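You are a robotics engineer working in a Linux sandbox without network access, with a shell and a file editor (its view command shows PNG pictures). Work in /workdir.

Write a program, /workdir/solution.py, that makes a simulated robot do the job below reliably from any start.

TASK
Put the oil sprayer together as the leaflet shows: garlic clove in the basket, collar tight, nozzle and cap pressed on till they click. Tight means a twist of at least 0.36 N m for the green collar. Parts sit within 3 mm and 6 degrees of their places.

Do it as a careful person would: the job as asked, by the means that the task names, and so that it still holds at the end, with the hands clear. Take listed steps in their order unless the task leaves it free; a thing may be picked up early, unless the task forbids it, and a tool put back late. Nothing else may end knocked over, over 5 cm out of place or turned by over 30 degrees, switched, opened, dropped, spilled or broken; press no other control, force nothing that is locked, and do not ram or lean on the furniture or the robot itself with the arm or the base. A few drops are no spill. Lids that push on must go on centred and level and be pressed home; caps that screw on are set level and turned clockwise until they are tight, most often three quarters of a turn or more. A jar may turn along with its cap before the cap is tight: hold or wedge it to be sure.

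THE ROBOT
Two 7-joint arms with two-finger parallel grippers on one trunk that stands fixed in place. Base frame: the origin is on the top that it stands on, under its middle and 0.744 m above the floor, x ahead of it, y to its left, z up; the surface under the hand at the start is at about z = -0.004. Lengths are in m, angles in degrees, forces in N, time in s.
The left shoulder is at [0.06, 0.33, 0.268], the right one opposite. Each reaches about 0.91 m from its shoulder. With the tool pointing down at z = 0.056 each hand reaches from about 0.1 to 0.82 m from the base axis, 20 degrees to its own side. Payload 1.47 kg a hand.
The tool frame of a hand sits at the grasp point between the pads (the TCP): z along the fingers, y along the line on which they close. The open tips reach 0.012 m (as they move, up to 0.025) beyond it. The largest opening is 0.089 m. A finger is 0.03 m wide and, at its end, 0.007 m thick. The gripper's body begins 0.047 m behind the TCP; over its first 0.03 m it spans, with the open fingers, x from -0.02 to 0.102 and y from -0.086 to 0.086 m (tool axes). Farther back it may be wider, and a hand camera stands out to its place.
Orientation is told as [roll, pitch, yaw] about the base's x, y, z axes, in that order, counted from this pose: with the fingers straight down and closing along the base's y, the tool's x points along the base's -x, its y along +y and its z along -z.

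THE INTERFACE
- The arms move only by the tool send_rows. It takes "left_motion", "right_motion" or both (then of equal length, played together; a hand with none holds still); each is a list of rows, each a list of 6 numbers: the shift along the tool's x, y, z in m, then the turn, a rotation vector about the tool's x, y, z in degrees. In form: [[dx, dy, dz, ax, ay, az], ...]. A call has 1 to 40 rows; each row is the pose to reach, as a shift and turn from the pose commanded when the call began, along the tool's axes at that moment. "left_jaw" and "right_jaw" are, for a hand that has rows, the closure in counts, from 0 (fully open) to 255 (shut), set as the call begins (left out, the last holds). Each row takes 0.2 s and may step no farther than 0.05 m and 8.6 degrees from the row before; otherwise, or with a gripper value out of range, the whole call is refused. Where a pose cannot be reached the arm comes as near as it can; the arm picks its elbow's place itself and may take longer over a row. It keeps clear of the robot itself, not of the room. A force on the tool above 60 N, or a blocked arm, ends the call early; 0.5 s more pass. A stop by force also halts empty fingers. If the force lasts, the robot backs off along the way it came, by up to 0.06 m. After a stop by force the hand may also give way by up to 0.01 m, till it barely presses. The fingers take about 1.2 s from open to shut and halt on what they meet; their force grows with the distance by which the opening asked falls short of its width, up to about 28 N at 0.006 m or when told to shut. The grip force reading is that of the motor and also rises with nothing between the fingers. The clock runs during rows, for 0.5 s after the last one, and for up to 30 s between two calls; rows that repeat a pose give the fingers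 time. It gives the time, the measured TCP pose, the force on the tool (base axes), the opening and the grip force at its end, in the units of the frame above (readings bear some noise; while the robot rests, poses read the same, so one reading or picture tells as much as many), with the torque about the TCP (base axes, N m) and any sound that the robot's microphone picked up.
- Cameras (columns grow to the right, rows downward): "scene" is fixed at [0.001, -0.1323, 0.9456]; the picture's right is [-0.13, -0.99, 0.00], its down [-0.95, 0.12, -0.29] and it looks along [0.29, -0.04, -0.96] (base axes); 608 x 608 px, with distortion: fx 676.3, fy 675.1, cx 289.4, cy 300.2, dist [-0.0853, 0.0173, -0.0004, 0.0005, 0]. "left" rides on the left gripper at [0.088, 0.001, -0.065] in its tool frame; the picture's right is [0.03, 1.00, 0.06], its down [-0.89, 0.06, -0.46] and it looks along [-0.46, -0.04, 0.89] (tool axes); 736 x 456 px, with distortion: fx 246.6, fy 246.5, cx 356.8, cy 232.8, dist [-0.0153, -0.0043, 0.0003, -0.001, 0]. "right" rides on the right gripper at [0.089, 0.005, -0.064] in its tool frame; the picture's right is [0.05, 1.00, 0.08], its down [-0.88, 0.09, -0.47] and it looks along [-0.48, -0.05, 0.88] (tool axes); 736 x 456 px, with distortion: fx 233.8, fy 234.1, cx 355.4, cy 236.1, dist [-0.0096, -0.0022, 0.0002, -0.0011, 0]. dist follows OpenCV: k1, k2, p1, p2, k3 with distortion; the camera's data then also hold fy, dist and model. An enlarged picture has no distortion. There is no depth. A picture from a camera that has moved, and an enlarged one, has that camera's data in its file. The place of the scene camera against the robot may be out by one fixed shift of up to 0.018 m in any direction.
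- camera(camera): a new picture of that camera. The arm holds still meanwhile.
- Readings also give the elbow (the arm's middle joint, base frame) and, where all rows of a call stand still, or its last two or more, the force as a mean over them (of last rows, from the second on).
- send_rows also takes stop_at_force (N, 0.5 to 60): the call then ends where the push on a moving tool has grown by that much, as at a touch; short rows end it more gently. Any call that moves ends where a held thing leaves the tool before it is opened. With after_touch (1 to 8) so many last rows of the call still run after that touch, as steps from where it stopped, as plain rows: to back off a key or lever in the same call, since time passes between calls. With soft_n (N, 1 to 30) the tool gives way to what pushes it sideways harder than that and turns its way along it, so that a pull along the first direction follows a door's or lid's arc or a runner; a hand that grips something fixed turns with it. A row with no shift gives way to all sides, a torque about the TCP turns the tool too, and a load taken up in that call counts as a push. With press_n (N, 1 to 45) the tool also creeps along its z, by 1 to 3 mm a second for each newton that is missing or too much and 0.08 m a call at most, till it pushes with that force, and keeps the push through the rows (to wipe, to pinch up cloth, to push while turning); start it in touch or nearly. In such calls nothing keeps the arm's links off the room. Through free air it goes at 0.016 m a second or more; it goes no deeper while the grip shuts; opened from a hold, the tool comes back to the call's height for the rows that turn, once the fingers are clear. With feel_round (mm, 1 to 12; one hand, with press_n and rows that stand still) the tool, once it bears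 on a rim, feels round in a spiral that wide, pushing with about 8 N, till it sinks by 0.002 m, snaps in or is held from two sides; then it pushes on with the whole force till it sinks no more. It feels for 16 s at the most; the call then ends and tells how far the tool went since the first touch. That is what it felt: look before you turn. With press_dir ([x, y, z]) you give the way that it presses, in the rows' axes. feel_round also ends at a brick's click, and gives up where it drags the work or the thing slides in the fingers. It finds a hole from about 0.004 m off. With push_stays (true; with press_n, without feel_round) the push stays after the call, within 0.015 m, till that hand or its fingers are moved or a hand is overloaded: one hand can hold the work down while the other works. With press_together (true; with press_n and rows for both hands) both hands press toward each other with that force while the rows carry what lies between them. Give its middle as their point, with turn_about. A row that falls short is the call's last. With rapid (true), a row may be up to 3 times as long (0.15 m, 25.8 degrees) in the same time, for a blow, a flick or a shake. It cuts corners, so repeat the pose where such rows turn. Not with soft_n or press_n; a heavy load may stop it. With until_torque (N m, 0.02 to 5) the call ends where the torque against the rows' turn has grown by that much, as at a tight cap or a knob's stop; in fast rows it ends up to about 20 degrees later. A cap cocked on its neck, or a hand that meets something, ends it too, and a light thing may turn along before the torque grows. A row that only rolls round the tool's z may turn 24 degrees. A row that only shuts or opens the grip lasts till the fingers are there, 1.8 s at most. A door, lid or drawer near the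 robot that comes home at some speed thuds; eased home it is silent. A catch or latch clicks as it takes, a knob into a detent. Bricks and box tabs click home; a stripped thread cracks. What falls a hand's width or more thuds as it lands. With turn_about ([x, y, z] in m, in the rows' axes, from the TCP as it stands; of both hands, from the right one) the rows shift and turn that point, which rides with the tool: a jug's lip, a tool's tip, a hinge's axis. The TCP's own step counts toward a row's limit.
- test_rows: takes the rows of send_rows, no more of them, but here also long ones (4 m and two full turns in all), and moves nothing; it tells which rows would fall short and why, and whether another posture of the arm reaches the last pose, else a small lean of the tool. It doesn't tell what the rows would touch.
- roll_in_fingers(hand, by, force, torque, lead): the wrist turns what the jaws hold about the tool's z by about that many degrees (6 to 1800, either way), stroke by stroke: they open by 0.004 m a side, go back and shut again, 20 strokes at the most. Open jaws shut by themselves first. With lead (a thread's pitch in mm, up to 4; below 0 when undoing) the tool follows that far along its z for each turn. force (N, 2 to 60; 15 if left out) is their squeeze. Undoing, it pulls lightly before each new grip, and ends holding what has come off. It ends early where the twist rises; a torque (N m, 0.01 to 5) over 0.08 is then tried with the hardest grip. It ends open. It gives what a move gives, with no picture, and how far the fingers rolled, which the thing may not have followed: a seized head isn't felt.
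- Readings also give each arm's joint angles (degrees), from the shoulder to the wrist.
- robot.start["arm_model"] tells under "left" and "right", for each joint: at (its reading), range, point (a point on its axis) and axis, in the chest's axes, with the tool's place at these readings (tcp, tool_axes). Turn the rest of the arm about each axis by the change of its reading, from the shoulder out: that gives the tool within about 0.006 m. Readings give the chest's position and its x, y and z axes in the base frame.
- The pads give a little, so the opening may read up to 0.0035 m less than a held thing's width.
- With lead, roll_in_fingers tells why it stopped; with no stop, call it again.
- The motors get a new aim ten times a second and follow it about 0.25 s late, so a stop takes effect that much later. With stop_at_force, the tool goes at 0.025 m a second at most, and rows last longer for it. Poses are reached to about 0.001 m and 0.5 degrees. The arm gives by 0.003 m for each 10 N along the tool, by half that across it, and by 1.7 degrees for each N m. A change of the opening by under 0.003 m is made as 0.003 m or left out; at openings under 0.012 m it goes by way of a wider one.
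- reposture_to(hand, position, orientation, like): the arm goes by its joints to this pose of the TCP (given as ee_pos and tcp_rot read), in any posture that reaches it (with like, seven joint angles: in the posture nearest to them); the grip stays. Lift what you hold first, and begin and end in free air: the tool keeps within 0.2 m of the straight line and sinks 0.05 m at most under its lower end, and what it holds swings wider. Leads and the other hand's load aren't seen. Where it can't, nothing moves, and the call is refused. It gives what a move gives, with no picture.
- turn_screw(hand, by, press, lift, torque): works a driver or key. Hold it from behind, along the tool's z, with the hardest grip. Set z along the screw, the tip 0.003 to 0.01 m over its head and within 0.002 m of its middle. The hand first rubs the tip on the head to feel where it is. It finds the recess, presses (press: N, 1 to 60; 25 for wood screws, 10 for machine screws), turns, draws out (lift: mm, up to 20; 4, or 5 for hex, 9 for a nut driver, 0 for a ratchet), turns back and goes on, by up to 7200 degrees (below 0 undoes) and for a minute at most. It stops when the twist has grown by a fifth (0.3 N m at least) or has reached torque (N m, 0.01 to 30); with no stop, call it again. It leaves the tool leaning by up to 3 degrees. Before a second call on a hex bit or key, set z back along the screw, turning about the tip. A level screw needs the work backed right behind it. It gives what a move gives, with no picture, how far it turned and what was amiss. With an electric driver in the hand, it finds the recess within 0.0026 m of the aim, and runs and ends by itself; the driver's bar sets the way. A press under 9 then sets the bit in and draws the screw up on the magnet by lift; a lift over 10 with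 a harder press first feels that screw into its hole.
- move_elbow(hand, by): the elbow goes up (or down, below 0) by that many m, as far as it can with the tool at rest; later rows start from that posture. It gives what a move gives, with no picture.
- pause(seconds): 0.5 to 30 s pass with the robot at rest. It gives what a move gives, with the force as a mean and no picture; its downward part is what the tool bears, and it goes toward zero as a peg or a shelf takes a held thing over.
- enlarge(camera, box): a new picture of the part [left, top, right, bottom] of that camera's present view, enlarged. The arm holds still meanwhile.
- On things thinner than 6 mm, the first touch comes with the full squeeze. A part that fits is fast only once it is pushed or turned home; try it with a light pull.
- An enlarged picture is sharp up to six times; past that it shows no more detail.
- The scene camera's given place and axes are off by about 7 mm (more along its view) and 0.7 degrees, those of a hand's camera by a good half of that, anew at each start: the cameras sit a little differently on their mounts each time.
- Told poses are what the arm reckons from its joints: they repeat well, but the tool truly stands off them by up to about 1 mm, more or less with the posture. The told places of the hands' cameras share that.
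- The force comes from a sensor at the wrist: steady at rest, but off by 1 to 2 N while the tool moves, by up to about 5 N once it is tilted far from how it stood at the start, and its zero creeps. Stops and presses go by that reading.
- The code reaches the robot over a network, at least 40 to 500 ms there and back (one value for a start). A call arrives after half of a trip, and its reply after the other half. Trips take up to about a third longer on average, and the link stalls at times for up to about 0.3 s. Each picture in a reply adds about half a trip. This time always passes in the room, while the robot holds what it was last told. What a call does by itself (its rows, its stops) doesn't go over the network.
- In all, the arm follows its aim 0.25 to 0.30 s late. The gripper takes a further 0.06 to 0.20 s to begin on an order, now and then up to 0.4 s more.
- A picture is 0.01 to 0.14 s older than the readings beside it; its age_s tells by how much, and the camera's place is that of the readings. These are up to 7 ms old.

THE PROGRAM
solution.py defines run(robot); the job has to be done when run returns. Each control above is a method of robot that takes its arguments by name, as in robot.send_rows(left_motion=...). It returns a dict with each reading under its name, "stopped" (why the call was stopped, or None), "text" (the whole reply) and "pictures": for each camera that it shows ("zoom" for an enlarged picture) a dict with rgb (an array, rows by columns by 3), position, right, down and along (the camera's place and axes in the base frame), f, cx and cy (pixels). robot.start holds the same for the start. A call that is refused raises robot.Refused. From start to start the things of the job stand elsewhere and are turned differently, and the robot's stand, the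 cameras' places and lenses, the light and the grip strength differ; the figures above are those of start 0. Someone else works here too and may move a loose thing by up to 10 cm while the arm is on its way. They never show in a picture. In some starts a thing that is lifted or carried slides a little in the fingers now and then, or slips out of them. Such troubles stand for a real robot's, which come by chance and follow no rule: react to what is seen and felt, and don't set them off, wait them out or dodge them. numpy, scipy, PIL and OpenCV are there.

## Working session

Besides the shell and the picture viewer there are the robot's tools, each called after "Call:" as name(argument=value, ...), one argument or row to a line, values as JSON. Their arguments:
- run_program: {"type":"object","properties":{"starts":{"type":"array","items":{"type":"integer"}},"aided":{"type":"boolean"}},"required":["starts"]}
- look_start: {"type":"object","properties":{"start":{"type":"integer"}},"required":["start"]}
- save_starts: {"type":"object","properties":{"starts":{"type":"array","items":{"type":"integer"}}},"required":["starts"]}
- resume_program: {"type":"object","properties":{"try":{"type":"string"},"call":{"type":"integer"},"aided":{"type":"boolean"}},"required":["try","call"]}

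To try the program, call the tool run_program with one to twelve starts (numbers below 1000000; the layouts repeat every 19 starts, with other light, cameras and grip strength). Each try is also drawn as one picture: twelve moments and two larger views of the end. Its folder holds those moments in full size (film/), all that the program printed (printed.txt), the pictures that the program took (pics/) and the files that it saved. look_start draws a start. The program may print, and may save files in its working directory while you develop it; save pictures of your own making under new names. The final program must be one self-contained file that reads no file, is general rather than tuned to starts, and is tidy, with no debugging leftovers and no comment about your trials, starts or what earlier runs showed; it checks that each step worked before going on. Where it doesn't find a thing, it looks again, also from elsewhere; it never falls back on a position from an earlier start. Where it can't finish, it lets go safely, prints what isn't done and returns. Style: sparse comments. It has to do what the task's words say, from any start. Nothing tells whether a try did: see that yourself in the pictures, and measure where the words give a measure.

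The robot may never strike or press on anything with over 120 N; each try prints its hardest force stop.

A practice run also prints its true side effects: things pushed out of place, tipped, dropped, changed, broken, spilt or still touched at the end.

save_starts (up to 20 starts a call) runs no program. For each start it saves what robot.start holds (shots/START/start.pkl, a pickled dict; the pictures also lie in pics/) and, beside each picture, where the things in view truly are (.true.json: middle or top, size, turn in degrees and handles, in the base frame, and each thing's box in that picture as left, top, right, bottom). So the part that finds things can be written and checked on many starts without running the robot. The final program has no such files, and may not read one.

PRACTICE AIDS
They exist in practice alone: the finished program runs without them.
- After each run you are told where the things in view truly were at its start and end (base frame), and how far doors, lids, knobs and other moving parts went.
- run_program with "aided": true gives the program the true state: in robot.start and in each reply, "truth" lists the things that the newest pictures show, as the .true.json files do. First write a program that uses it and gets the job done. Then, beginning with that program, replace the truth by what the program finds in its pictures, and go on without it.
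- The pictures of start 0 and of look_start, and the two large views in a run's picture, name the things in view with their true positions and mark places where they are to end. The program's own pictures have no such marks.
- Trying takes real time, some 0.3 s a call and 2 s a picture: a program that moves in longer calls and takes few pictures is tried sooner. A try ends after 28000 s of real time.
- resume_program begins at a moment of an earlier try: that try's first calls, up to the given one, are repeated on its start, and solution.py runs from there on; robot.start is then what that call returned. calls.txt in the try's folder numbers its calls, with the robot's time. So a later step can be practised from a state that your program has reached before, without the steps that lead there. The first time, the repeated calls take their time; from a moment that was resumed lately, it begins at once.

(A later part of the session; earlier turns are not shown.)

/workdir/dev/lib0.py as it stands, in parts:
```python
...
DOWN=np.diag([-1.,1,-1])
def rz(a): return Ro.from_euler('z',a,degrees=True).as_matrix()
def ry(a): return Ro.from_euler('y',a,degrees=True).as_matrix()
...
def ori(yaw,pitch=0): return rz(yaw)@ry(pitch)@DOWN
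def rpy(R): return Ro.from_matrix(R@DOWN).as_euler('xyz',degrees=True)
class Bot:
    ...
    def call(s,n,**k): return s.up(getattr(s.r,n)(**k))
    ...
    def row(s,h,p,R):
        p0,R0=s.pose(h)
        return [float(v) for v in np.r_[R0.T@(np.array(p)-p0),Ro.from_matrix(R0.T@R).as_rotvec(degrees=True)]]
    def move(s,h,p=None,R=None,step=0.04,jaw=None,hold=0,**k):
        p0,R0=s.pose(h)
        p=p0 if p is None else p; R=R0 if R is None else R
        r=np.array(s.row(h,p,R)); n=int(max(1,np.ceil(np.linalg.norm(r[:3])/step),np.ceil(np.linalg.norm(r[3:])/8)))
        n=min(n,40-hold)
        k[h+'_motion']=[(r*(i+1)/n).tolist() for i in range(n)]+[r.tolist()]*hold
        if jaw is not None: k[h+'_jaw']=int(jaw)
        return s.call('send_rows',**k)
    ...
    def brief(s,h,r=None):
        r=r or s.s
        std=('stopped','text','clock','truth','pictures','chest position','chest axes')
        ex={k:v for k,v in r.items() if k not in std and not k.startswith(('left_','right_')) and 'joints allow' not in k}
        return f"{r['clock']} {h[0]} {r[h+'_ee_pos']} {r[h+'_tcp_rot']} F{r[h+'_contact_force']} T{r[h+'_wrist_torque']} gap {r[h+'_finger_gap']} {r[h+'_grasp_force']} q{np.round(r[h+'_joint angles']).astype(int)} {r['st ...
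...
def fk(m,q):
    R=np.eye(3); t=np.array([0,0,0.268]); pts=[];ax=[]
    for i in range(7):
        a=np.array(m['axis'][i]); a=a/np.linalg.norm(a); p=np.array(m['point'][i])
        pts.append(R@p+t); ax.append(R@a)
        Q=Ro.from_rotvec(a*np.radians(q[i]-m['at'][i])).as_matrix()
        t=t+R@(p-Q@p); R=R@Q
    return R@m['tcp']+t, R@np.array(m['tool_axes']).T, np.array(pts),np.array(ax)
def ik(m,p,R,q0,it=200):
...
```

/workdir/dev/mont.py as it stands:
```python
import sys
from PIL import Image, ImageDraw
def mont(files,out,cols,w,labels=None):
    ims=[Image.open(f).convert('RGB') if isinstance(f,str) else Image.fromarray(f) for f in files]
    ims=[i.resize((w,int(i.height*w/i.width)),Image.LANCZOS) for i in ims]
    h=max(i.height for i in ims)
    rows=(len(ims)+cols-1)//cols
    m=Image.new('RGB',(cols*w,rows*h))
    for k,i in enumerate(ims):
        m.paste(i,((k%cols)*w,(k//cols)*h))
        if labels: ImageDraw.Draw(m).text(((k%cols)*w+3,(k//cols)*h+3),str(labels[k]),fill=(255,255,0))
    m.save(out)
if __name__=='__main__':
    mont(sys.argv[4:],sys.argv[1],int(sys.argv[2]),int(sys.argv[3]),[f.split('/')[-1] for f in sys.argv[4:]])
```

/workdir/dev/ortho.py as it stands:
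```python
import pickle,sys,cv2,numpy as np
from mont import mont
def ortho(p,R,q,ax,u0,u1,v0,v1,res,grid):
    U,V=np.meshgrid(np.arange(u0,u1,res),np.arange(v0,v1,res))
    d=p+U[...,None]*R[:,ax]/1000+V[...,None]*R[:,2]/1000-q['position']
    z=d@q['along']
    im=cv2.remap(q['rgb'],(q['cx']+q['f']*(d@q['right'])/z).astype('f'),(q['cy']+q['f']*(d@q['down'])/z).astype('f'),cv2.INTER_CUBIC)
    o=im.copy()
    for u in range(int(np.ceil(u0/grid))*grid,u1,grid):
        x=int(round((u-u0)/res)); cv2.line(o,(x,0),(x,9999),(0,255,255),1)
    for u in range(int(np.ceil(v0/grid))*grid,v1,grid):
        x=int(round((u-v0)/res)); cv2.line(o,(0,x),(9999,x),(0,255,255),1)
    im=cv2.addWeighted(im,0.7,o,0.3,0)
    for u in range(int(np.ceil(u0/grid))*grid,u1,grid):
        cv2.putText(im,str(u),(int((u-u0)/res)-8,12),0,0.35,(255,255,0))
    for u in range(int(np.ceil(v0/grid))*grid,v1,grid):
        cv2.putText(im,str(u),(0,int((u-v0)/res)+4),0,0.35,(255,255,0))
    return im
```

```bash
cd /workdir; sed 's/ *$//' runs/005_start12/printed.txt; cd dev; python3 -c "
from ortho import *
o=pickle.load(open('../runs/005_start12/out.pkl','rb'))
ims=[]
for k,ax,a in (('side',0,(-80,140,-190,30)),('open',1,(-110,110,-190,30)),('jaw128',1,(-80,80,-130,30)),('jaw255',1,(-80,80,-130,30))):
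    p,R,g,q=o[k]; ims.append(ortho(p,R,q,ax,*a,(a[1]-a[0])/640,20))
mont(ims,'/tmp/m.png',2,640)
"
```

```text
side 7.3 r [0.2999, -0.5598, 0.2995] [29.3, 0.0, 146.4] F[0.2, 0.5, 0.0] T[-0.06, 0.04, 0.02] gap 0.0887 0.1 q[-46 -30  18 136 -21  76   9]
open 11.1 r [0.2999, -0.5603, 0.3003] [-0.1, 29.7, 56.1] F[0.3, 0.5, 0.1] T[-0.06, 0.04, 0.01] gap 0.0887 0.0 q[-67 -36  34 136 -11  72  89]
jaw128 13.4 r [0.2999, -0.5603, 0.3004] [0.0, 29.7, 56.2] F[0.3, 0.3, -0.1] T[-0.05, 0.04, 0.0] gap 0.0445 0.1 q[-67 -36  34 136 -11  72  89]
jaw255 15.8 r [0.3, -0.5603, 0.3003] [0.0, 29.7, 56.2] F[0.2, 0.5, 0.0] T[-0.07, 0.03, 0.01] gap 0.0 22.4 q[-67 -36  34 136 -11  72  89]
230 17.7 r [0.3, -0.5603, 0.3003] [0.0, 29.7, 56.2] F[0.3, 0.5, -0.1] T[-0.07, 0.04, 0.01] gap 0.0099 0.0 q[-67 -36  34 136 -11  72  89]
200 19.1 r [0.3, -0.5603, 0.3002] [0.0, 29.7, 56.2] F[0.2, 0.5, -0.1] T[-0.07, 0.03, 0.01] gap 0.0187 0.0 q[-67 -36  34 136 -11  72  89]
170 20.4 r [0.3, -0.5603, 0.3002] [0.0, 29.7, 56.2] F[0.2, 0.5, -0.1] T[-0.08, 0.03, 0.01] gap 0.0299 0.0 q[-67 -36  34 136 -11  72  89]
100 21.9 r [0.3, -0.5603, 0.3002] [0.0, 29.7, 56.2] F[0.1, 0.5, -0.1] T[-0.08, 0.02, 0.02] gap 0.0541 0.1 q[-67 -36  34 136 -11  72  89]
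50 23.3 r [0.3, -0.5603, 0.3001] [0.0, 29.7, 56.2] F[0.2, 0.5, -0.1] T[-0.07, 0.03, 0.01] gap 0.0721 0.0 q[-67 -36  34 137 -11  72  89]
20 24.5 r [0.3, -0.5603, 0.3001] [0.0, 29.7, 56.2] F[0.2, 0.5, 0.0] T[-0.07, 0.03, 0.01] gap 0.0819 0.1 q[-67 -36  34 137 -11  72  89]
0 25.7 r [0.3, -0.5603, 0.3] [0.0, 29.7, 56.2] F[0.2, 0.5, -0.1] T[-0.07, 0.03, 0.01] gap 0.0887 0.0 q[-67 -36  34 137 -11  72  89]
green nozzle 33.8 r [0.2876, -0.4515, 0.0258] [0.1, 0.1, -0.1] F[0.0, 0.1, 0.0] T[-0.03, 0.0, 0.02] gap 0.0163 27.7 q[-72 -18  53 170  35  25 128]
green nozzle 38.4 r [0.3061, -0.5521, 0.3171] [-0.1, 29.5, 56.4] F[0.1, 0.4, -0.2] T[-0.07, 0.03, 0.01] gap 0.0163 27.5 q[-66 -36  34 134 -11  76  89]
green nozzle under 41.2 r [0.2997, -0.5599, 0.2987] [-0.3, 79.9, 56.1] F[-0.3, 1.0, -0.7] T[-0.08, 0.04, 0.11] gap 0.0163 27.6 q[-86 -39  75 142 -40  78 119]
blue seal 59.4 r [0.2454, -0.3092, 0.0957] [0.1, -0.2, -0.1] F[0.0, 0.0, 0.2] T[0.0, 0.02, 0.01] gap 0.0 17.8 q[-11 -60  26 180  26  59 169]
blue seal 64.2 r [0.3266, -0.5233, 0.3781] [0.5, 29.6, 56.5] F[-0.1, 0.6, 0.3] T[-0.06, -0.03, 0.04] gap 0.0 17.7 q[-30 -25  11 120 -24  93 104]
blue seal under 66.9 r [0.2994, -0.5598, 0.3002] [-0.8, 79.5, 55.4] F[0.2, 1.1, 0.1] T[-0.01, 0.01, 0.07] gap 0.0 17.6 q[-32  -8  30 138 -58 103 136]
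green collar 86.7 r [0.4495, -0.4588, 0.0411] [-0.2, -0.4, 0.1] F[0.1, 0.2, 0.2] T[-0.03, 0.02, 0.01] gap 0.0537 27.7 q[-44  10  24 142  -9  29 168]
green collar 91.4 r [0.3079, -0.5485, 0.3225] [0.2, 29.7, 56.5] F[0.5, 0.6, -0.8] T[-0.09, 0.08, 0.0] gap 0.0537 27.3 q[-42 -29  17 132 -22  80 100]
green collar under 94.1 r [0.2997, -0.5599, 0.2996] [-0.8, 79.5, 55.2] F[-0.2, 0.7, -0.4] T[-0.03, 0.0, 0.09] gap 0.0537 27.2 q[-48 -10  44 138 -57 101 135]
white pump 111.7 r [0.3923, -0.4181, 0.0721] [0.1, -0.2, 0.3] F[-0.1, 0.1, 0.4] T[-0.01, -0.02, 0.01] gap 0.0156 28.0 q[-53  -9  40 154  10  33 157]
white pump 116.2 r [0.3103, -0.5456, 0.3318] [-0.1, 29.8, 56.0] F[0.2, 0.4, -0.2] T[-0.04, 0.03, 0.01] gap 0.0156 27.7 q[-48 -30  21 130 -20  81  98]
infuser basket 134.4 r [0.2532, -0.1248, 0.1195] [0.1, -0.1, 0.1] F[0.0, 0.2, 0.6] T[-0.02, 0.0, 0.0] gap 0.0408 26.7 q[-30 -86  68 156  68  94 172]
infuser basket 139.4 r [0.3169, -0.5332, 0.3562] [0.2, 29.5, 56.1] F[0.4, 0.8, -0.3] T[-0.09, 0.05, 0.02] gap 0.0408 27.0 q[-57 -32  29 126 -15  84  94]
garlic oil bottle 157.1 r [0.3654, -0.325, 0.1333] [-0.1, -0.1, 0.0] F[-0.1, 0.0, 0.4] T[0.0, -0.06, 0.01] gap 0.0432 27.7 q[-63 -52  62 154  49  66 142]
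garlic oil bottle 161.2 r [0.3206, -0.5303, 0.3647] [0.2, 29.6, 56.2] F[0.3, 0.6, -2.2] T[0.03, -0.04, 0.02] gap 0.0432 26.8 q[-66 -35  36 124 -10  85  89]
```

View /tmp/m.png

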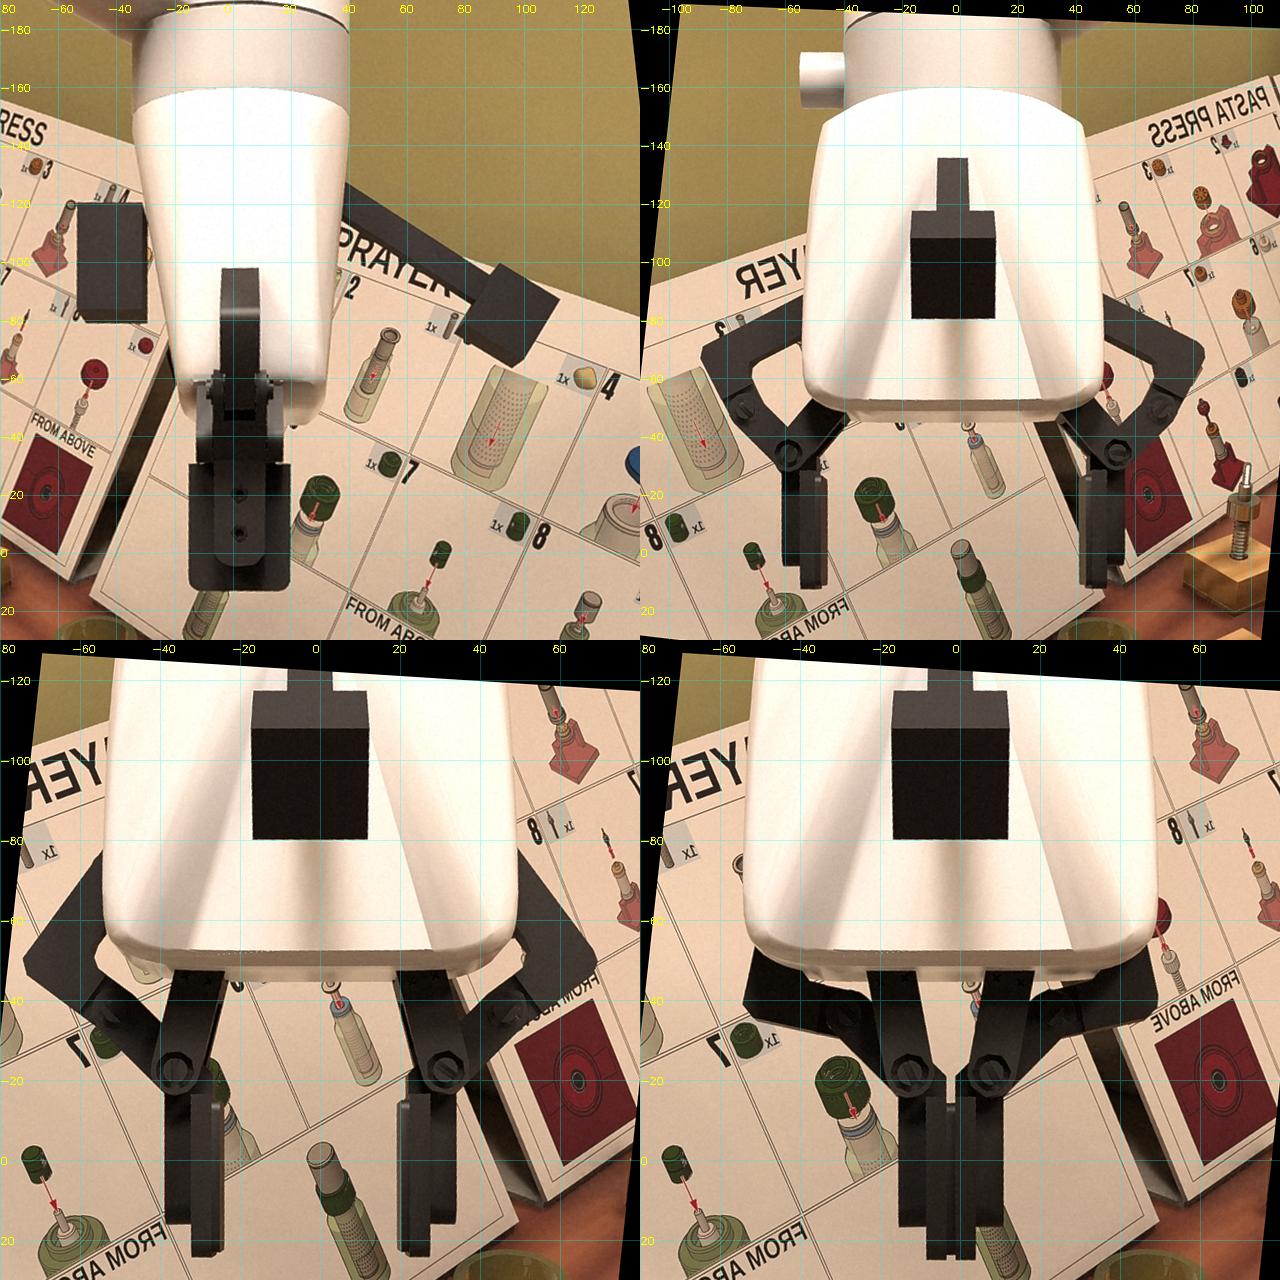

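```bash
cd /workdir/dev; python3 -c "
from ortho import *
o=pickle.load(open('../runs/005_start12/out.pkl','rb'))
ims=[]
for k,ax,a,g in (('green nozzle',1,(-20,16,0,36),5),('green collar',1,(-36,32,-6,62),5),('white pump',1,(-42,38,-4,76),5),('infuser basket',1,(-64,60,4,128),10),('garlic oil bottle',1,(-70,66,6,142),10)):
    p,R,_,q=o[k]; ims.append(ortho(p,R,q,ax,*a,(a[1]-a[0])/560,g))
a=[cv2.resize((255*(o[k][3]['rgb']/255.)**0.6).astype('uint8'),(280,280),interpolation=cv2.INTER_AREA) for k in ('green nozzle under','green collar under')]
ims.append(np.vstack([np.hstack(a),np.hstack(a)*0]))
mont(ims,'/tmp/m.png',3,560)
"
```

```text
(no output)
```

View /tmp/m.png

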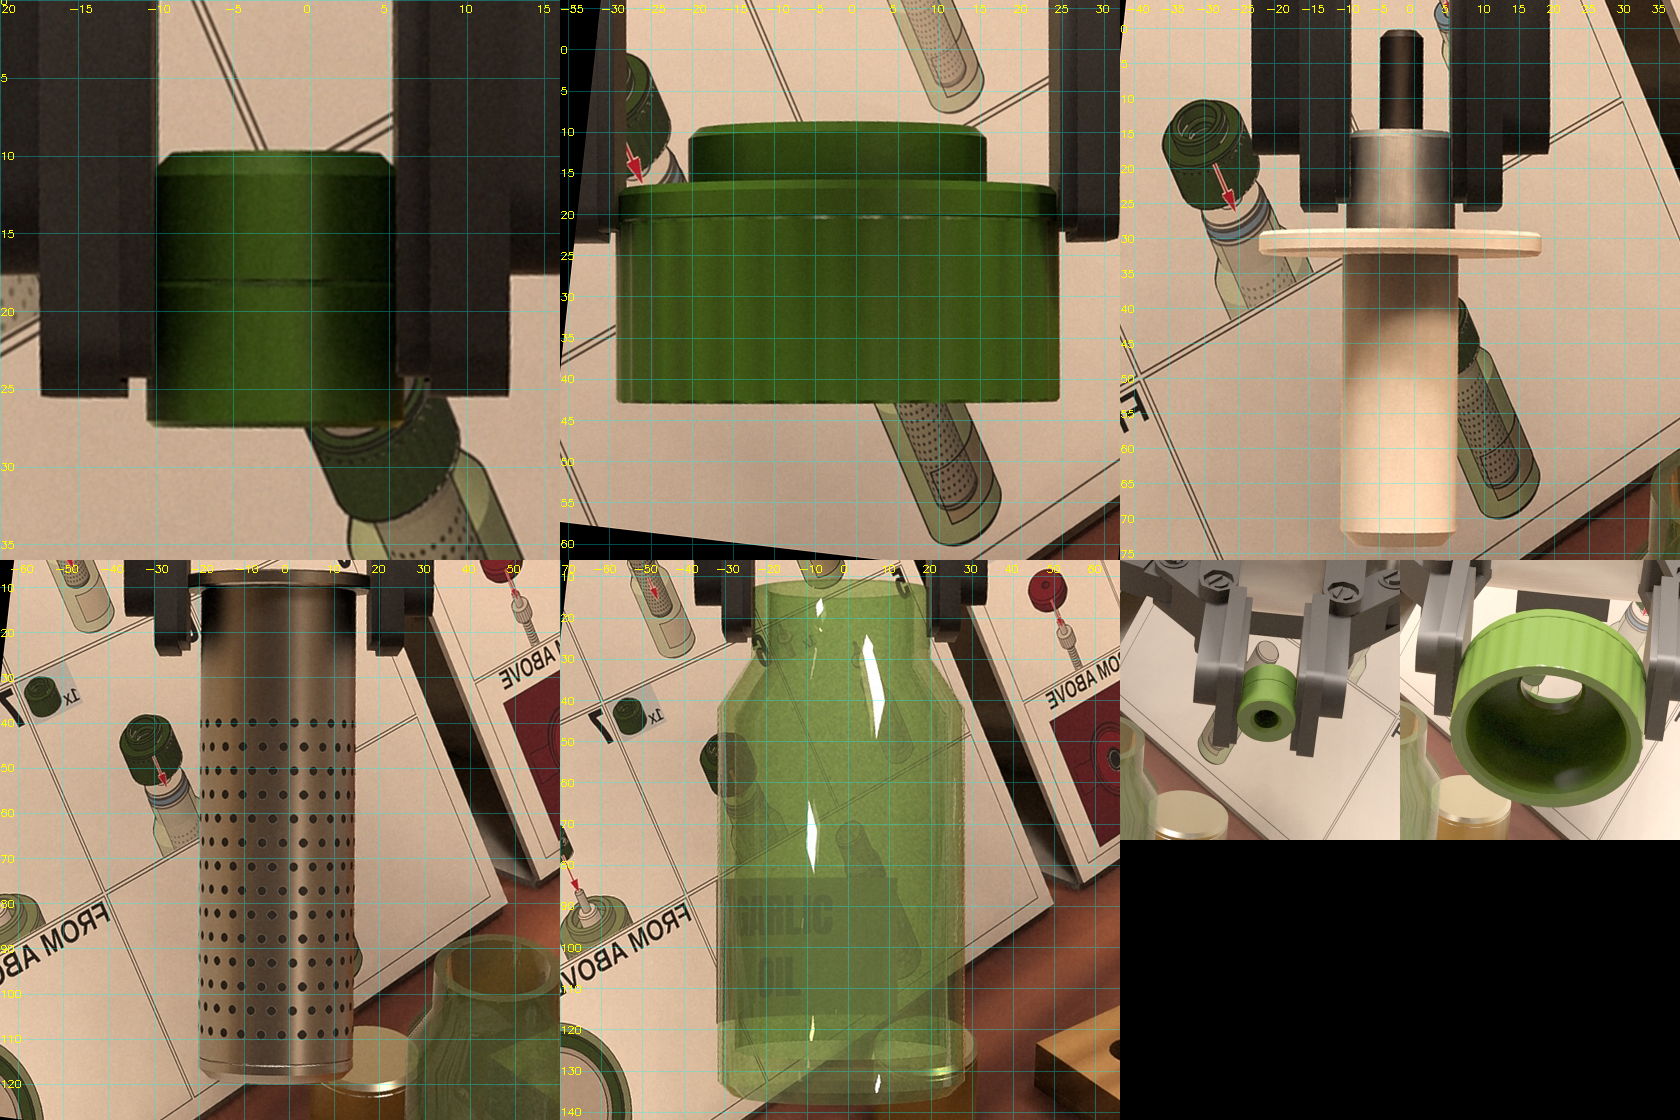

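```bash
cd /workdir/dev; cat > tri.py <<'EOF'
import pickle,numpy as np,cv2,json,glob
from lib0 import *
def ray(s,u,v):
    p=pickle.load(open(f'../shots/{s}/start.pkl','rb'))['pictures']['scene']
    K=np.array([[p['f'],0,p['cx']],[0,p['fy'],p['cy']],[0,0,1]])
    x,y=cv2.undistortPoints(np.array([[[u,v]]],float),K,p['dist'])[0,0]
    d=p['along']+x*p['right']+y*p['down']; return p['position'],d/np.linalg.norm(d)
def tri(*a):
    A=0;b=0
    for o,d in [ray(*x) for x in a]:
        M=np.eye(3)-np.outer(d,d); A=A+M; b=b+M@o
    return np.linalg.solve(A,b)
print('ring',tri((0,190,585),(8,418,578),(7,140,270),(5,87,255)))
print('tip',tri((0,180,455),(8,320,524),(4,220,447)))
print('poletop',tri((7,88,5),(8,583,5)))
print('polebot',tri((7,178,268),(8,368,555)))
d=pickle.load(open(f'../shots/12/start.pkl','rb'))
m=d['arm_model']['left']
for W in ([0.17,-0.08],[0.2,-0.1],[0.18,-0.05]):
  for az in (-90,-75,-60):
    R=rz(az)@ry(-90)@DOWN@rz(180)
    for q0 in ([75,30,0,140,0,-80,0],[75,30,0,140,170,80,170],[20,40,40,140,-90,60,90],[120,40,-40,140,90,60,-90]):
        q,e=ik(m,np.r_[W,0.06],R,q0)
        if e<1e-3: print(W,az,R[:,0].round(1),q.round(),fk(m,q)[2][[3,4]].ravel())
EOF
python3 tri.py; python3 -c "
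import json,glob,cv2,numpy as np
from mont import mont
ims=[]
for s in range(19):
    T={}
    for f in glob.glob(f'../shots/{s}/pics/*.true.json'):
        for t in json.load(open(f))['things']: T[t['name']]=t
    im=np.full((210,320,3),255,np.uint8)
    P=lambda x,y:(int((0.3-y)*330),int((0.63-x)*330))
    cv2.circle(im,P(0.06,-0.33),21,(0,0,0)); cv2.circle(im,P(0.06,-0.33),70,(200,200,200)); cv2.drawMarker(im,P(0.17,-0.07),(255,0,0),0,8)
    for n,t in T.items():
        c=t['centre'];z=t['size']
        if 'leaflet' in n or 'holder' in n or 'stand' in n:
            a=np.radians(t['yaw']);u=np.array([np.cos(a),np.sin(a)]);v=np.array([-u[1],u[0]])
            cv2.polylines(im,[np.array([P(*(c[:2]+u*i*z[0]/2+v*j*z[1]/2)) for i,j in((1,1),(1,-1),(-1,-1),(-1,1))])],True,(150,100,50))
        else:
            col={'bottle':(0,200,0),'basket':(0,0,0),'clove':(220,200,0),'seal':(0,0,255),'pump':(255,0,255),'collar':(0,100,0),'nozzle':(0,100,0),'cap':(0,200,200),'spindle':(255,0,0)}.get(n.split()[-1])
            cv2.circle(im,P(*c[:2]),int(z[0]*165),col or (150,100,50),-1 if col else 1)
    cv2.putText(im,str(s),(3,200),0,0.5,(0,0,0)); im[:,-1]=0; im[-1]=0
    ims.append(im)
mont(ims,'/tmp/m.png',4,320)
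"
```

```text
ring [-0.0785 -0.0209  0.1268]
tip [ 0.0658 -0.0135  0.1433]
poletop [-0.0829 -0.3017  0.6841]
polebot [-0.0013 -0.0365  0.1136]
[0.17, -0.08] -90 [ 0. -0.  1.] [ 23.  77.  25. 146. -53. -93. -47.] [0.3247 0.1952 0.288  0.1143 0.1668 0.0083]
[0.17, -0.08] -90 [ 0. -0.  1.] [ 55.  33.  -1. 160. 144. 101. 173.] [0.1759 0.1643 0.4865 0.1792 0.1668 0.1354]
[0.17, -0.08] -90 [ 0. -0.  1.] [ 105.   42.  -34.  163.  169.  113. -162.] [0.027  0.1014 0.4559 0.1466 0.1668 0.1323]
[0.17, -0.08] -75 [ 0. -0.  1.] [ 61.  33.   9. 164. 173. 106. 173.] [0.1531 0.1477 0.4842 0.115  0.1608 0.1354]
[0.17, -0.08] -60 [ 0. -0.  1.] [127.  77. -25. 146.  53. -93.  47.] [-0.1018  0.0809  0.2878  0.0949  0.1616  0.0084]
[0.17, -0.08] -60 [ 0. -0.  1.] [ 25.  53.  40. 163. 173. 114. 146.] [0.2786 0.189  0.4129 0.0836 0.1551 0.1228]
[0.17, -0.08] -60 [ 0. -0.  1.] [  41.   44.   35.  163. -172.  114.  160.] [0.2148 0.1532 0.4508 0.0692 0.1468 0.1313]
[0.2, -0.1] -90 [ 0. -0.  1.] [ 28.  72.  21. 141. -51. -93. -37.] [ 0.312   0.1775  0.3114  0.1547  0.1468 -0.001 ]
[0.2, -0.1] -90 [ 0. -0.  1.] [ 45.  33.   5. 154. 139.  94. 173.] [0.201  0.1823 0.4847 0.2092 0.1468 0.1354]
[0.2, -0.1] -90 [ 0. -0.  1.] [ 102.   43.  -36.  157.  164.  110. -161.] [0.0424 0.0975 0.4531 0.1752 0.1468 0.1318]
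[0.2, -0.1] -75 [ 0. -0.  1.] [ 13.  91.  40. 145. -43. -93. -64.] [0.3379 0.2324 0.2245 0.07   0.1207 0.0269]
[0.2, -0.1] -75 [ 0. -0.  1.] [ 56.  33.   8. 159. 168. 101. 173.] [0.1677 0.1575 0.4854 0.145  0.1408 0.1354]
[0.2, -0.1] -60 [ 0. -0.  1.] [122.  78. -29. 143.  47. -93.  47.] [-0.0764  0.066   0.2858  0.1244  0.1413  0.0078]
[0.2, -0.1] -60 [ 0. -0.  1.] [ 24.  49.  40. 159. 173. 107. 149.] [0.2741 0.1996 0.4286 0.1108 0.1335 0.1249]
[0.2, -0.1] -60 [ 0. -0.  1.] [  43.   40.   31.  159. -173.  107.  163.] [0.2055 0.1599 0.4644 0.096  0.1249 0.1326]
[0.18, -0.05] -90 [ 0. -0.  1.] [ 18.  77.  21. 149. -59. -93. -48.] [0.3352 0.2183 0.2885 0.1234 0.1968 0.0092]
[0.18, -0.05] -90 [ 0. -0.  1.] [ 56.  33.  -8. 163. 138. 105. 173.] [0.1794 0.1647 0.485  0.1892 0.1968 0.1354]
[0.18, -0.05] -90 [ 0. -0.  1.] [ 100.   43.  -35.  165.  162.  119. -165.] [0.0506 0.0955 0.4512 0.1603 0.1968 0.1334]
[0.18, -0.05] -75 [ 0. -0.  1.] [  4.  97.  35. 153. -53. -93. -75.] [0.3429 0.2792 0.1904 0.0453 0.1694 0.0398]
[0.18, -0.05] -75 [ 0. -0.  1.] [ 59.  34.   4. 168. 167. 110. 173.] [0.1619 0.1501 0.4822 0.125  0.1908 0.1354]
[0.18, -0.05] -60 [ 0. -0.  1.] [131.  82. -26. 151.  56. -93.  56.] [-0.1185  0.0918  0.2623  0.1114  0.1954  0.0179]
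[0.18, -0.05] -60 [ 0. -0.  1.] [ 28.  48.  35. 167. 173. 117. 151.] [0.2639 0.1864 0.4306 0.088  0.1819 0.1268]
[0.18, -0.05] -60 [ 0. -0.  1.] [  43.   42.   30.  167. -173.  117.  164.] [0.2086 0.1544 0.4571 0.0752 0.1745 0.1329]
```

View /tmp/m.png

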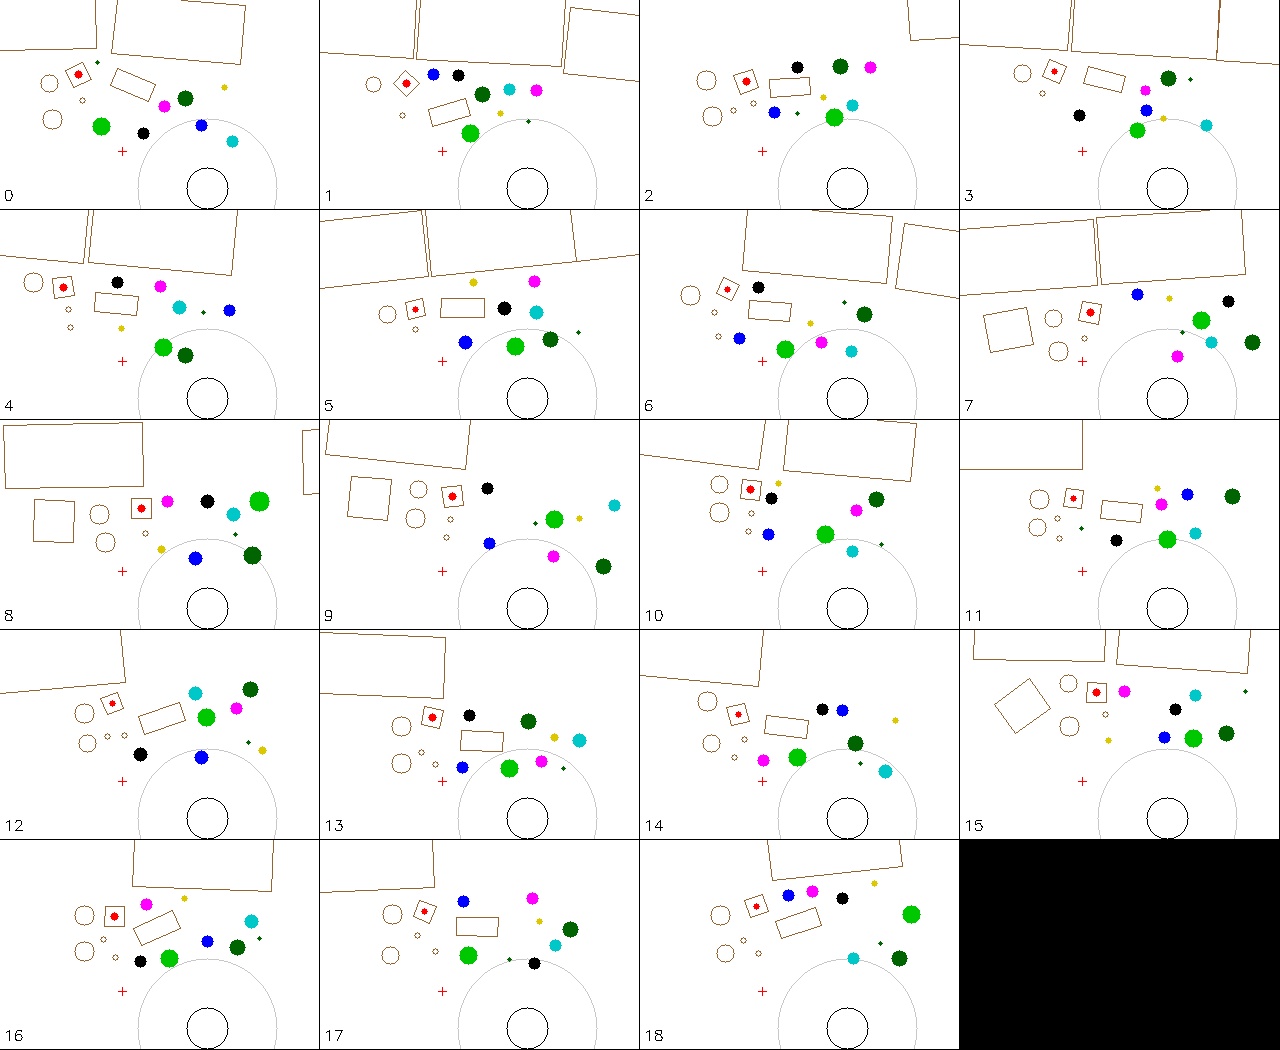

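```bash
cd /workdir/dev; cat >> lib0.py <<'EOF'
def ikfix(m,p,R,q0,fix,it=300):
    q=np.array(q0,float)
    for _ in range(it):
        p1,R1,pts,ax=fk(m,q)
        e=np.r_[p-p1,0.2*Ro.from_matrix(R@R1.T).as_rotvec()]
        if np.linalg.norm(e)<1e-5: break
        J=np.vstack([np.cross(ax,p1-pts).T,0.2*ax.T]); J[:,fix]=0
        d=J.T@np.linalg.solve(J@J.T+1e-5*np.eye(6),e)
        d*=min(1,0.15/np.abs(d).max())
        q=q+np.degrees(d)
    q[[0,2,4,6]]=(q[[0,2,4,6]]+180)%360-180
    return q,np.linalg.norm(e)
EOF
python3 -c "
from lib0 import *
d=pickle.load(open(f'../shots/12/start.pkl','rb'))
m=d['arm_model']['right']
for j5 in (160,-160,130):
 for r in (0.13,0.2,0.3):
  for z in (0.02,0.15,0.27):
    q,e=ikfix(m,[0.06+r,-0.33,z],ori(135),[0,-10,0,150,j5,-30,0],4)
    print(j5,r,z,q.round(),round(e,4),fk(m,q)[2][[3,4]].ravel().round(2))
"
cat > ../solution.py <<'EOF'
import sys; sys.path.insert(0,'/workdir/dev')
from lib0 import *
def run(robot):
    b=Bot(robot); m=robot.start['arm_model']['right']
    b.move('left',[0.35,0.3,0.35])
    def rep(h,p,R,q):
        try: r=b.call('reposture_to',hand=h,position=list(map(float,p)),orientation=rpy(R).tolist(),like=list(map(float,q))); print('rep',np.round(q),b.brief(h))
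        except robot.Refused as e: print('refused',np.round(q),e)
    P=[0.36,-0.33,0.25]
    q,e=ikfix(m,P,ori(135),[0,-30,0,150,0,60,0],2); rep('right',P,ori(135),q)
    for j5 in (160,-160):
        q,e=ikfix(m,P,ori(135),[0,-10,0,150,j5,-30,0],4); rep('right',P,ori(135),q)
        for yaw in (0,45,90,135,-90,-135):
            for r in (0.125,0.14,0.17,0.2):
                p=[0.06+r,-0.33,0.02]
                rows=[b.row('right',P,ori(0)),b.row('right',P,ori(yaw)),b.row('right',[p[0],p[1],0.18],ori(yaw)),b.row('right',p,ori(yaw))]
                for rr in rows[1:]: rr[3:]=[0,0,135-yaw]
                t=b.call('test_rows',right_motion=rows)['text'].replace('right hand would fall short','')[:90]
                print(j5,yaw,r,t)
                if 'every' in t: break
        b.move('right',[0.21,-0.33,0.18]); print(b.brief('right'))
        b.call('camera',camera='scene')
        b.move('right',[0.21,-0.33,0.12]); print(b.brief('right'))
        b.move('right',[0.21,-0.33,0.18]); print(b.brief('right'))
        b.move('right',P); print(b.brief('right'))
    m=robot.start['arm_model']['left']
    for az,q0 in ((-90,[102,43,-36,157,164,110,-161]),(-65,[24,49,40,159,165,107,149])):
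        R=rz(az)@ry(-90)@DOWN@rz(180)
        q,e=ikfix(m,[0.2,-0.08,0.2],R,q0,2); rep('left',[0.2,-0.08,0.2],R,q)
        print(b.call('test_rows',left_motion=[b.row('left',[0.2,-0.08,0.07],R)])['text'])
        b.move('left',[0.2,-0.08,0.075]); print(b.brief('left'))
        b.call('camera',camera='scene')
        b.move('left',[0.2,-0.08,0.2]); print(b.brief('left'))
    print(' '*3000)
EOF
```

```text
160 0.13 0.02 [  53.  -10.  -43.  168.  160.  -20. -105.] 0.0 [ 0.08 -0.36  0.56  0.26 -0.29  0.27]
160 0.13 0.15 [ 45. -40. -27. 161. 160. -57. -99.] 0.0 [-0.03 -0.45  0.52  0.25 -0.29  0.4 ]
160 0.13 0.27 [ 63. -51. -26. 146. 160. -83. -86.] 0.0 [-0.01 -0.52  0.49  0.24 -0.27  0.52]
160 0.2 0.02 [ 124.   -9. -117.  154.  160.  -23. -110.] 0.0 [ 0.14 -0.36  0.55  0.33 -0.3   0.27]
160 0.2 0.15 [  53.  -24.  -41.  149.  160.  -52. -107.] 0.0 [ 0.04 -0.42  0.55  0.33 -0.29  0.4 ]
160 0.2 0.27 [  58.  -35.  -35.  135.  160.  -75. -102.] 0.0 [ 0.02 -0.46  0.53  0.32 -0.29  0.52]
160 0.3 0.02 [ 156.  -20. -150.  134.  160.  -30. -113.] 0.0 [ 0.2  -0.36  0.53  0.43 -0.3   0.27]
160 0.3 0.15 [ 103.  -16.  -92.  129.  160.  -52. -112.] 0.0 [ 0.13 -0.4   0.55  0.43 -0.3   0.4 ]
160 0.3 0.27 [  85.  -21.  -68.  116.  160.  -73. -111.] 0.0 [ 0.1  -0.42  0.55  0.43 -0.3   0.52]
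-160 0.13 0.02 [ -53.  -10.   43.  168. -160.  -20. -165.] 0.0 [ 0.08 -0.3   0.56  0.26 -0.37  0.27]
-160 0.13 0.15 [ -45.  -40.   27.  161. -160.  -57. -170.] 0.0 [-0.03 -0.21  0.52  0.25 -0.37  0.4 ]
-160 0.13 0.27 [ -63.  -51.   26.  146. -160.  -83.  177.] 0.0 [-0.01 -0.14  0.49  0.24 -0.39  0.52]
-160 0.2 0.02 [  56.    9.  -63.  154. -160.  -23. -160.] 0.0 [ 0.14 -0.3   0.55  0.33 -0.36  0.27]
-160 0.2 0.15 [ -53.  -24.   41.  149. -160.  -52. -163.] 0.0 [ 0.04 -0.24  0.55  0.33 -0.37  0.4 ]
-160 0.2 0.27 [ -58.  -35.   35.  135. -160.  -75. -168.] 0.0 [ 0.02 -0.2   0.53  0.32 -0.37  0.52]
-160 0.3 0.02 [  24.   20.  -30.  134. -160.  -30. -157.] 0.0 [ 0.2  -0.3   0.53  0.43 -0.36  0.27]
-160 0.3 0.15 [-103.  -16.   92.  129. -160.  -52. -158.] 0.0 [ 0.13 -0.26  0.55  0.43 -0.36  0.4 ]
-160 0.3 0.27 [ -85.  -21.   68.  116. -160.  -73. -159.] 0.0 [ 0.1  -0.24  0.55  0.43 -0.36  0.52]
130 0.13 0.02 [ 82. -25. -60. 174. 130. -28. -64.] 0.0 [ 0.09 -0.43  0.55  0.21 -0.26  0.27]
130 0.13 0.15 [ 119. -103.  -48.  173.  130. -107.  -22.] 0.012 [ 0.24 -0.57  0.24  0.17 -0.26  0.39]
130 0.13 0.27 [ 113.  -85.  -43.  153.  130. -105.  -37.] 0.0879 [ 0.2  -0.58  0.33  0.23 -0.26  0.47]
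130 0.2 0.02 [106. -23. -90. 159. 130. -30. -73.] 0.0 [ 0.14 -0.42  0.54  0.3  -0.26  0.27]
130 0.2 0.15 [ 94. -60. -58. 155. 130. -75. -63.] 0.0 [ 0.12 -0.57  0.44  0.28 -0.26  0.4 ]
130 0.2 0.27 [ 127.  -93.  -41.  146.  130. -118.  -32.] 0.0328 [ 0.26 -0.54  0.29  0.26 -0.26  0.5 ]
130 0.3 0.02 [ 130.  -32. -116.  138.  130.  -38.  -82.] 0.0 [ 0.21 -0.43  0.51  0.41 -0.27  0.27]
130 0.3 0.15 [106. -47. -78. 134. 130. -68. -79.] 0.0 [ 0.17 -0.51  0.48  0.4  -0.27  0.4 ]
130 0.3 0.27 [112. -61. -61. 122. 130. -96. -71.] 0.0 [ 0.19 -0.54  0.43  0.39 -0.26  0.52]
```

Call:
run_program(
  starts=[15],
  aided=true,
)

```text
start 15: the program ran to its end; ended at 52 s after 64 calls; force stops 0; side effects: none; picture: runs/006_start15/film.png
truly, at the start (base frame, m): garlic oil bottle middle [0.301, -0.407, 0.047], turned 88.0 degrees; infuser basket middle [0.388, -0.354, 0.042], turned -158.0 degrees; peeled garlic clove middle [0.294, -0.151, -0.002], turned 90.0 degrees; blue seal middle [0.304, -0.321, -0.004], turned -66.0 degrees; white pump middle [0.444, -0.199, 0.029], turned 173.0 degrees; green collar middle [0.317, -0.507, 0.006], turned 33.0 degrees; green nozzle middle [0.443, -0.566, -0.001], turned -146.0 degrees; steel cap middle [0.431, -0.415, 0.01], turned 84.0 degrees; threaded spindle middle [0.44, -0.114, 0.05], turned 89.0 degrees; pasta press leaflet middle [0.628, 0.059, 0.117], turned -91.0 degrees; oil sprayer leaflet middle [0.604, -0.379, 0.117], turned -94.0 degrees; red hand grip middle [0.469, -0.03, -0.002], turned -45.0 degrees; spindle holder middle [0.44, -0.114, 0.007], turned -91.0 degrees; pasta press stand middle [0.399, 0.11, 0.03], turned -54.0 degrees; bronze press head middle [0.339, -0.032, 0.006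], turned 96.0 degrees; black thumb nut middle [0.373, -0.142, 0.0], turned 77.0 degrees
truly, at the end (base frame, m): garlic oil bottle middle [0.301, -0.407, 0.047], turned 88.0 degrees; infuser basket middle [0.388, -0.354, 0.042], turned -158.0 degrees; peeled garlic clove middle [0.294, -0.151, -0.002], turned 90.0 degrees; blue seal middle [0.304, -0.321, -0.004], turned -66.0 degrees; white pump middle [0.444, -0.199, 0.029], turned 173.0 degrees; green collar middle [0.317, -0.507, 0.006], turned 33.0 degrees; green nozzle middle [0.443, -0.566, -0.001], turned -146.0 degrees; steel cap middle [0.431, -0.415, 0.01], turned 84.0 degrees; bronze washer middle [0.311, -0.104, -0.006], turned -89.0 degrees; bronze press head middle [0.339, -0.032, 0.006], turned 96.0 degrees; black thumb nut middle [0.373, -0.142, 0.0], turned 77.0 degrees; pump holder middle [0.432, -0.226, 0.001], turned -105.0 degrees; threaded spindle middle [0.44, -0.114, 0.05], turned 89.0 degrees; oil sprayer leaflet middle [0.604, -0.379, 0.117], turned -94.0 degrees; spindle holder middle [0.44, -0.114, 0.007], turned -91.0 degrees; pasta press stand middle [0.399, 0.11, 0.03], turned -54.0 degrees
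```

```bash
cd /workdir; sed 's/ *$//' runs/006*/printed.txt; python3 dev/mont.py /tmp/m.png 4 400 runs/006*/pics/00[1-9]_scene.png runs/006*/pics/0[1-9]?_scene.png 2>/dev/null || python3 dev/mont.py /tmp/m.png 4 400 $(ls runs/006*/pics/*_scene.png | tail -4)
```

```text
rep [ -0. -35.   0. 144.   0.  70.  45.] 6.0 r [0.36, -0.3302, 0.25] [0.2, 0.2, 135.2] F[0.4, 0.4, 0.2] T[-0.07, 0.05, 0.01] gap 0.0888 0.0 q[  0 -35   0 144   0  70  45]
rep [  86.  -20.  -70.  119.  160.  -69. -111.] 10.5 r [0.3595, -0.3298, 0.2501] [0.0, 0.0, 135.1] F[0.4, 0.3, 0.1] T[-0.04, 0.08, 0.0] gap 0.0888 0.0 q[  87  -22  -70  119  158  -70 -109]
160 0 0.125 : row 3, 4 (row 3: the arm would meet the robot's body; short by 0.062 m and 0.0 degrees;
160 0 0.14 : row 3, 4 (row 3: the arm would meet the robot's body; short by 0.048 m and 0.0 degrees;
160 0 0.17 : row 3, 4 (row 3: the arm would meet the robot's body; short by 0.018 m and 0.0 degrees;
160 0 0.2 every row is in reach
160 45 0.125 : row 4 (row 4: the arm would meet the robot's body; short by 0.081 m and 0.0 degrees; no
160 45 0.14 every row is in reach
160 90 0.125 : row 3, 4 (row 3: the arm would meet the robot's body; short by 0.043 m and 0.0 degrees;
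160 90 0.14 : row 3, 4 (row 3: the arm would meet the robot's body; short by 0.025 m and 0.0 degrees;
160 90 0.17 every row is in reach
160 135 0.125 : row 4 (row 4: the arm would meet the robot's body; short by 0.083 m and 0.0 degrees; no
160 135 0.14 every row is in reach
160 -90 0.125 : row 3, 4 (row 3: the arm would meet the robot's body; short by 0.043 m and 0.0 degrees;
160 -90 0.14 : row 3, 4 (row 3: the arm would meet the robot's body; short by 0.026 m and 0.0 degrees;
160 -90 0.17 every row is in reach
160 -135 0.125 : row 4 (row 4: the arm would meet the robot's body; short by 0.081 m and 0.0 degrees; no
160 -135 0.14 every row is in reach
14.1 r [0.2097, -0.3301, 0.1797] [-0.1, 0.1, 135.0] F[0.3, 0.2, 0.1] T[-0.03, 0.05, 0.02] gap 0.0888 0.1 q[ 60 -44 -34 156 154 -65 -89]
15.3 r [0.2106, -0.3304, 0.1198] [0.1, -0.1, 135.1] F[0.3, 0.0, 0.4] T[0.0, 0.04, 0.01] gap 0.0888 0.1 q[ 62 -37 -41 162 150 -52 -88]
16.3 r [0.2096, -0.3299, 0.1803] [-0.1, 0.0, 135.0] F[0.5, 0.0, 0.2] T[-0.01, 0.07, 0.02] gap 0.0888 0.1 q[ 60 -44 -35 156 154 -65 -89]
18.8 r [0.3598, -0.3289, 0.249] [0.0, -0.1, 135.1] F[0.0, 0.0, -0.2] T[-0.01, 0.01, 0.0] gap 0.0888 0.0 q[  87  -21  -70  119  159  -70 -109]
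rep [ -86.  -20.   70.  119. -160.  -69. -159.] 25.9 r [0.3595, -0.3297, 0.2498] [-0.3, 0.1, 135.1] F[0.1, 0.0, -0.6] T[-0.01, 0.03, -0.01] gap 0.0888 0.2 q[ -82  -17   68  119 -162  -68 -156]
-160 0 0.125 : row 3, 4 (row 3: the arm would meet the robot's body; short by 0.083 m and 0.0 degrees;
-160 0 0.14 : row 3, 4 (row 3: the arm would meet the robot's body; short by 0.064 m and 0.0 degrees;
-160 0 0.17 : row 3, 4 (row 3: the arm would meet the robot's body; short by 0.049 m and 0.0 degrees;
-160 0 0.2 : row 3, 4 (row 3: the arm would meet the robot's body; short by 0.019 m and 0.0 degrees;
-160 45 0.125 : row 3, 4 (row 3: the arm would meet the robot's body; short by 0.077 m and 0.0 degrees;
-160 45 0.14 : row 3 (row 3: the arm would meet the robot's body; short by 0.06 m and 0.0 degrees; anot
-160 45 0.17 : row 3, 4 (row 3: the arm would meet the robot's body; short by 0.025 m and 0.0 degrees;
-160 45 0.2 every row is in reach
-160 90 0.125 : row 3, 4 (row 3: the arm would meet the robot's body; short by 0.059 m and 0.0 degrees;
-160 90 0.14 : row 3, 4 (row 3: the arm would meet the robot's body; short by 0.044 m and 0.0 degrees;
-160 90 0.17 : row 3, 4 (row 3: the arm would meet the robot's body; short by 0.012 m and 0.0 degrees;
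-160 90 0.2 every row is in reach
-160 135 0.125 : row 3, 4 (row 3: the arm would meet the robot's body; short by 0.024 m and 0.0 degrees;
-160 135 0.14 : row 3 (row 3: the arm would meet the robot's body; short by 0.008 m and 0.0 degrees; ano
-160 135 0.17 : row 4 (row 4: the arm would meet the robot's body; short by 0.008 m and 0.0 degrees; ano
-160 135 0.2 every row is in reach
-160 -90 0.125 : row 3, 4 (row 3: the arm would meet the robot's body; short by 0.109 m and 0.0 degrees;
-160 -90 0.14 : row 3, 4 (row 3: the arm would meet the robot's body; short by 0.094 m and 0.0 degrees;
-160 -90 0.17 : row 3, 4 (row 3: the arm would meet the robot's body; short by 0.065 m and 0.0 degrees;
-160 -90 0.2 : row 3 (row 3: the arm would meet the robot's body; short by 0.032 m and 0.0 degrees; ano
-160 -135 0.125 : row 3, 4 (row 3: the arm would meet the robot's body; short by 0.082 m and 0.0 degrees;
-160 -135 0.14 : row 3 (row 3: the arm would meet the robot's body; short by 0.064 m and 0.0 degrees; ano
-160 -135 0.17 : row 3, 4 (row 3: the arm would meet the robot's body; short by 0.025 m and 0.0 degrees;
-160 -135 0.2 every row is in reach
30.8 r [0.2096, -0.3297, 0.1805] [-0.1, 0.2, 134.9] F[0.5, 0.2, -0.2] T[-0.05, 0.07, 0.01] gap 0.0888 0.1 q[ -40  -36   24  154 -164  -60 -163]
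32.8 r [0.2102, -0.3302, 0.1202] [0.0, 0.1, 134.9] F[0.2, 0.0, 0.3] T[-0.01, 0.03, 0.0] gap 0.0888 0.0 q[ -40  -28   28  160 -162  -47 -162]
33.9 r [0.2102, -0.3306, 0.1806] [0.0, 0.2, 134.9] F[0.5, 0.1, -0.1] T[-0.03, 0.05, 0.01] gap 0.0888 0.0 q[ -40  -36   25  154 -164  -60 -163]
36.4 r [0.3593, -0.33, 0.2487] [0.1, 0.1, 135.0] F[0.1, -0.2, 0.0] T[0.02, 0.01, -0.01] gap 0.0888 0.1 q[ -46   -6   43  118 -176  -66 -140]
solution.py:29: UserWarning: Gimbal lock detected. Setting third angle to zero since it is not possible to uniquely determine all angles.
  q,e=ikfix(m,[0.2,-0.08,0.2],R,q0,2); rep('left',[0.2,-0.08,0.2],R,q)
rep [  88.  -10.  -36.  167.  139.   70. -171.] 40.0 l [0.2003, -0.0808, 0.1996] [134.5, 89.8, -135.5] F[0.0, 1.1, 0.1] T[0.03, -0.07, -0.02] gap 0.0888 0.0 q[  83   -9  -31  167  140   71 -170]
every row is in reach
41.6 l [0.1999, -0.0799, 0.0756] [145.6, 90.0, -124.4] F[-0.1, 1.1, 0.0] T[0.03, -0.07, -0.01] gap 0.0888 0.0 q[  81   32  -26  160  148  105 -174]
43.2 l [0.2004, -0.0789, 0.1997] [55.2, 90.0, 145.2] F[0.0, 1.0, -0.1] T[0.0, -0.07, -0.05] gap 0.0888 0.0 q[  83  -10  -31  167  139   70 -170]
rep [  41.  -15.   40.  170. -164.   67. -177.] 50.0 l [0.2001, -0.0807, 0.2001] [-30.3, 90.0, 84.8] F[-0.3, 1.1, 0.1] T[0.03, -0.06, -0.06] gap 0.0888 0.1 q[  37  -16   45  170 -163   66 -176]
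left hand would fall short: row 1 (row 1: the arm would meet the robot's body; short by 0.11 m and 0.0 degrees; another posture of the arm reaches the last pose)
50.9 l [0.2003, -0.0807, 0.1804] [18.3, 90.0, 133.3] F[-0.5, 0.9, 0.1] T[0.05, -0.07, -0.01] gap 0.0888 0.1 q[  22  -11   60  170 -163   72 -176]  {'left hand out of reach, approached as far as the arm can': "row 1 (row 1: the arm would meet the robot's body; short by 0.012 m and 0.0 degrees)"}
52.1 l [0.2002, -0.0792, 0.2006] [-13.7, 90.0, 101.3] F[-0.7, 1.2, 0.2] T[0.03, -0.06, -0.01] gap 0.0888 0.1 q[  23  -22   62  169 -161   64 -168]
```

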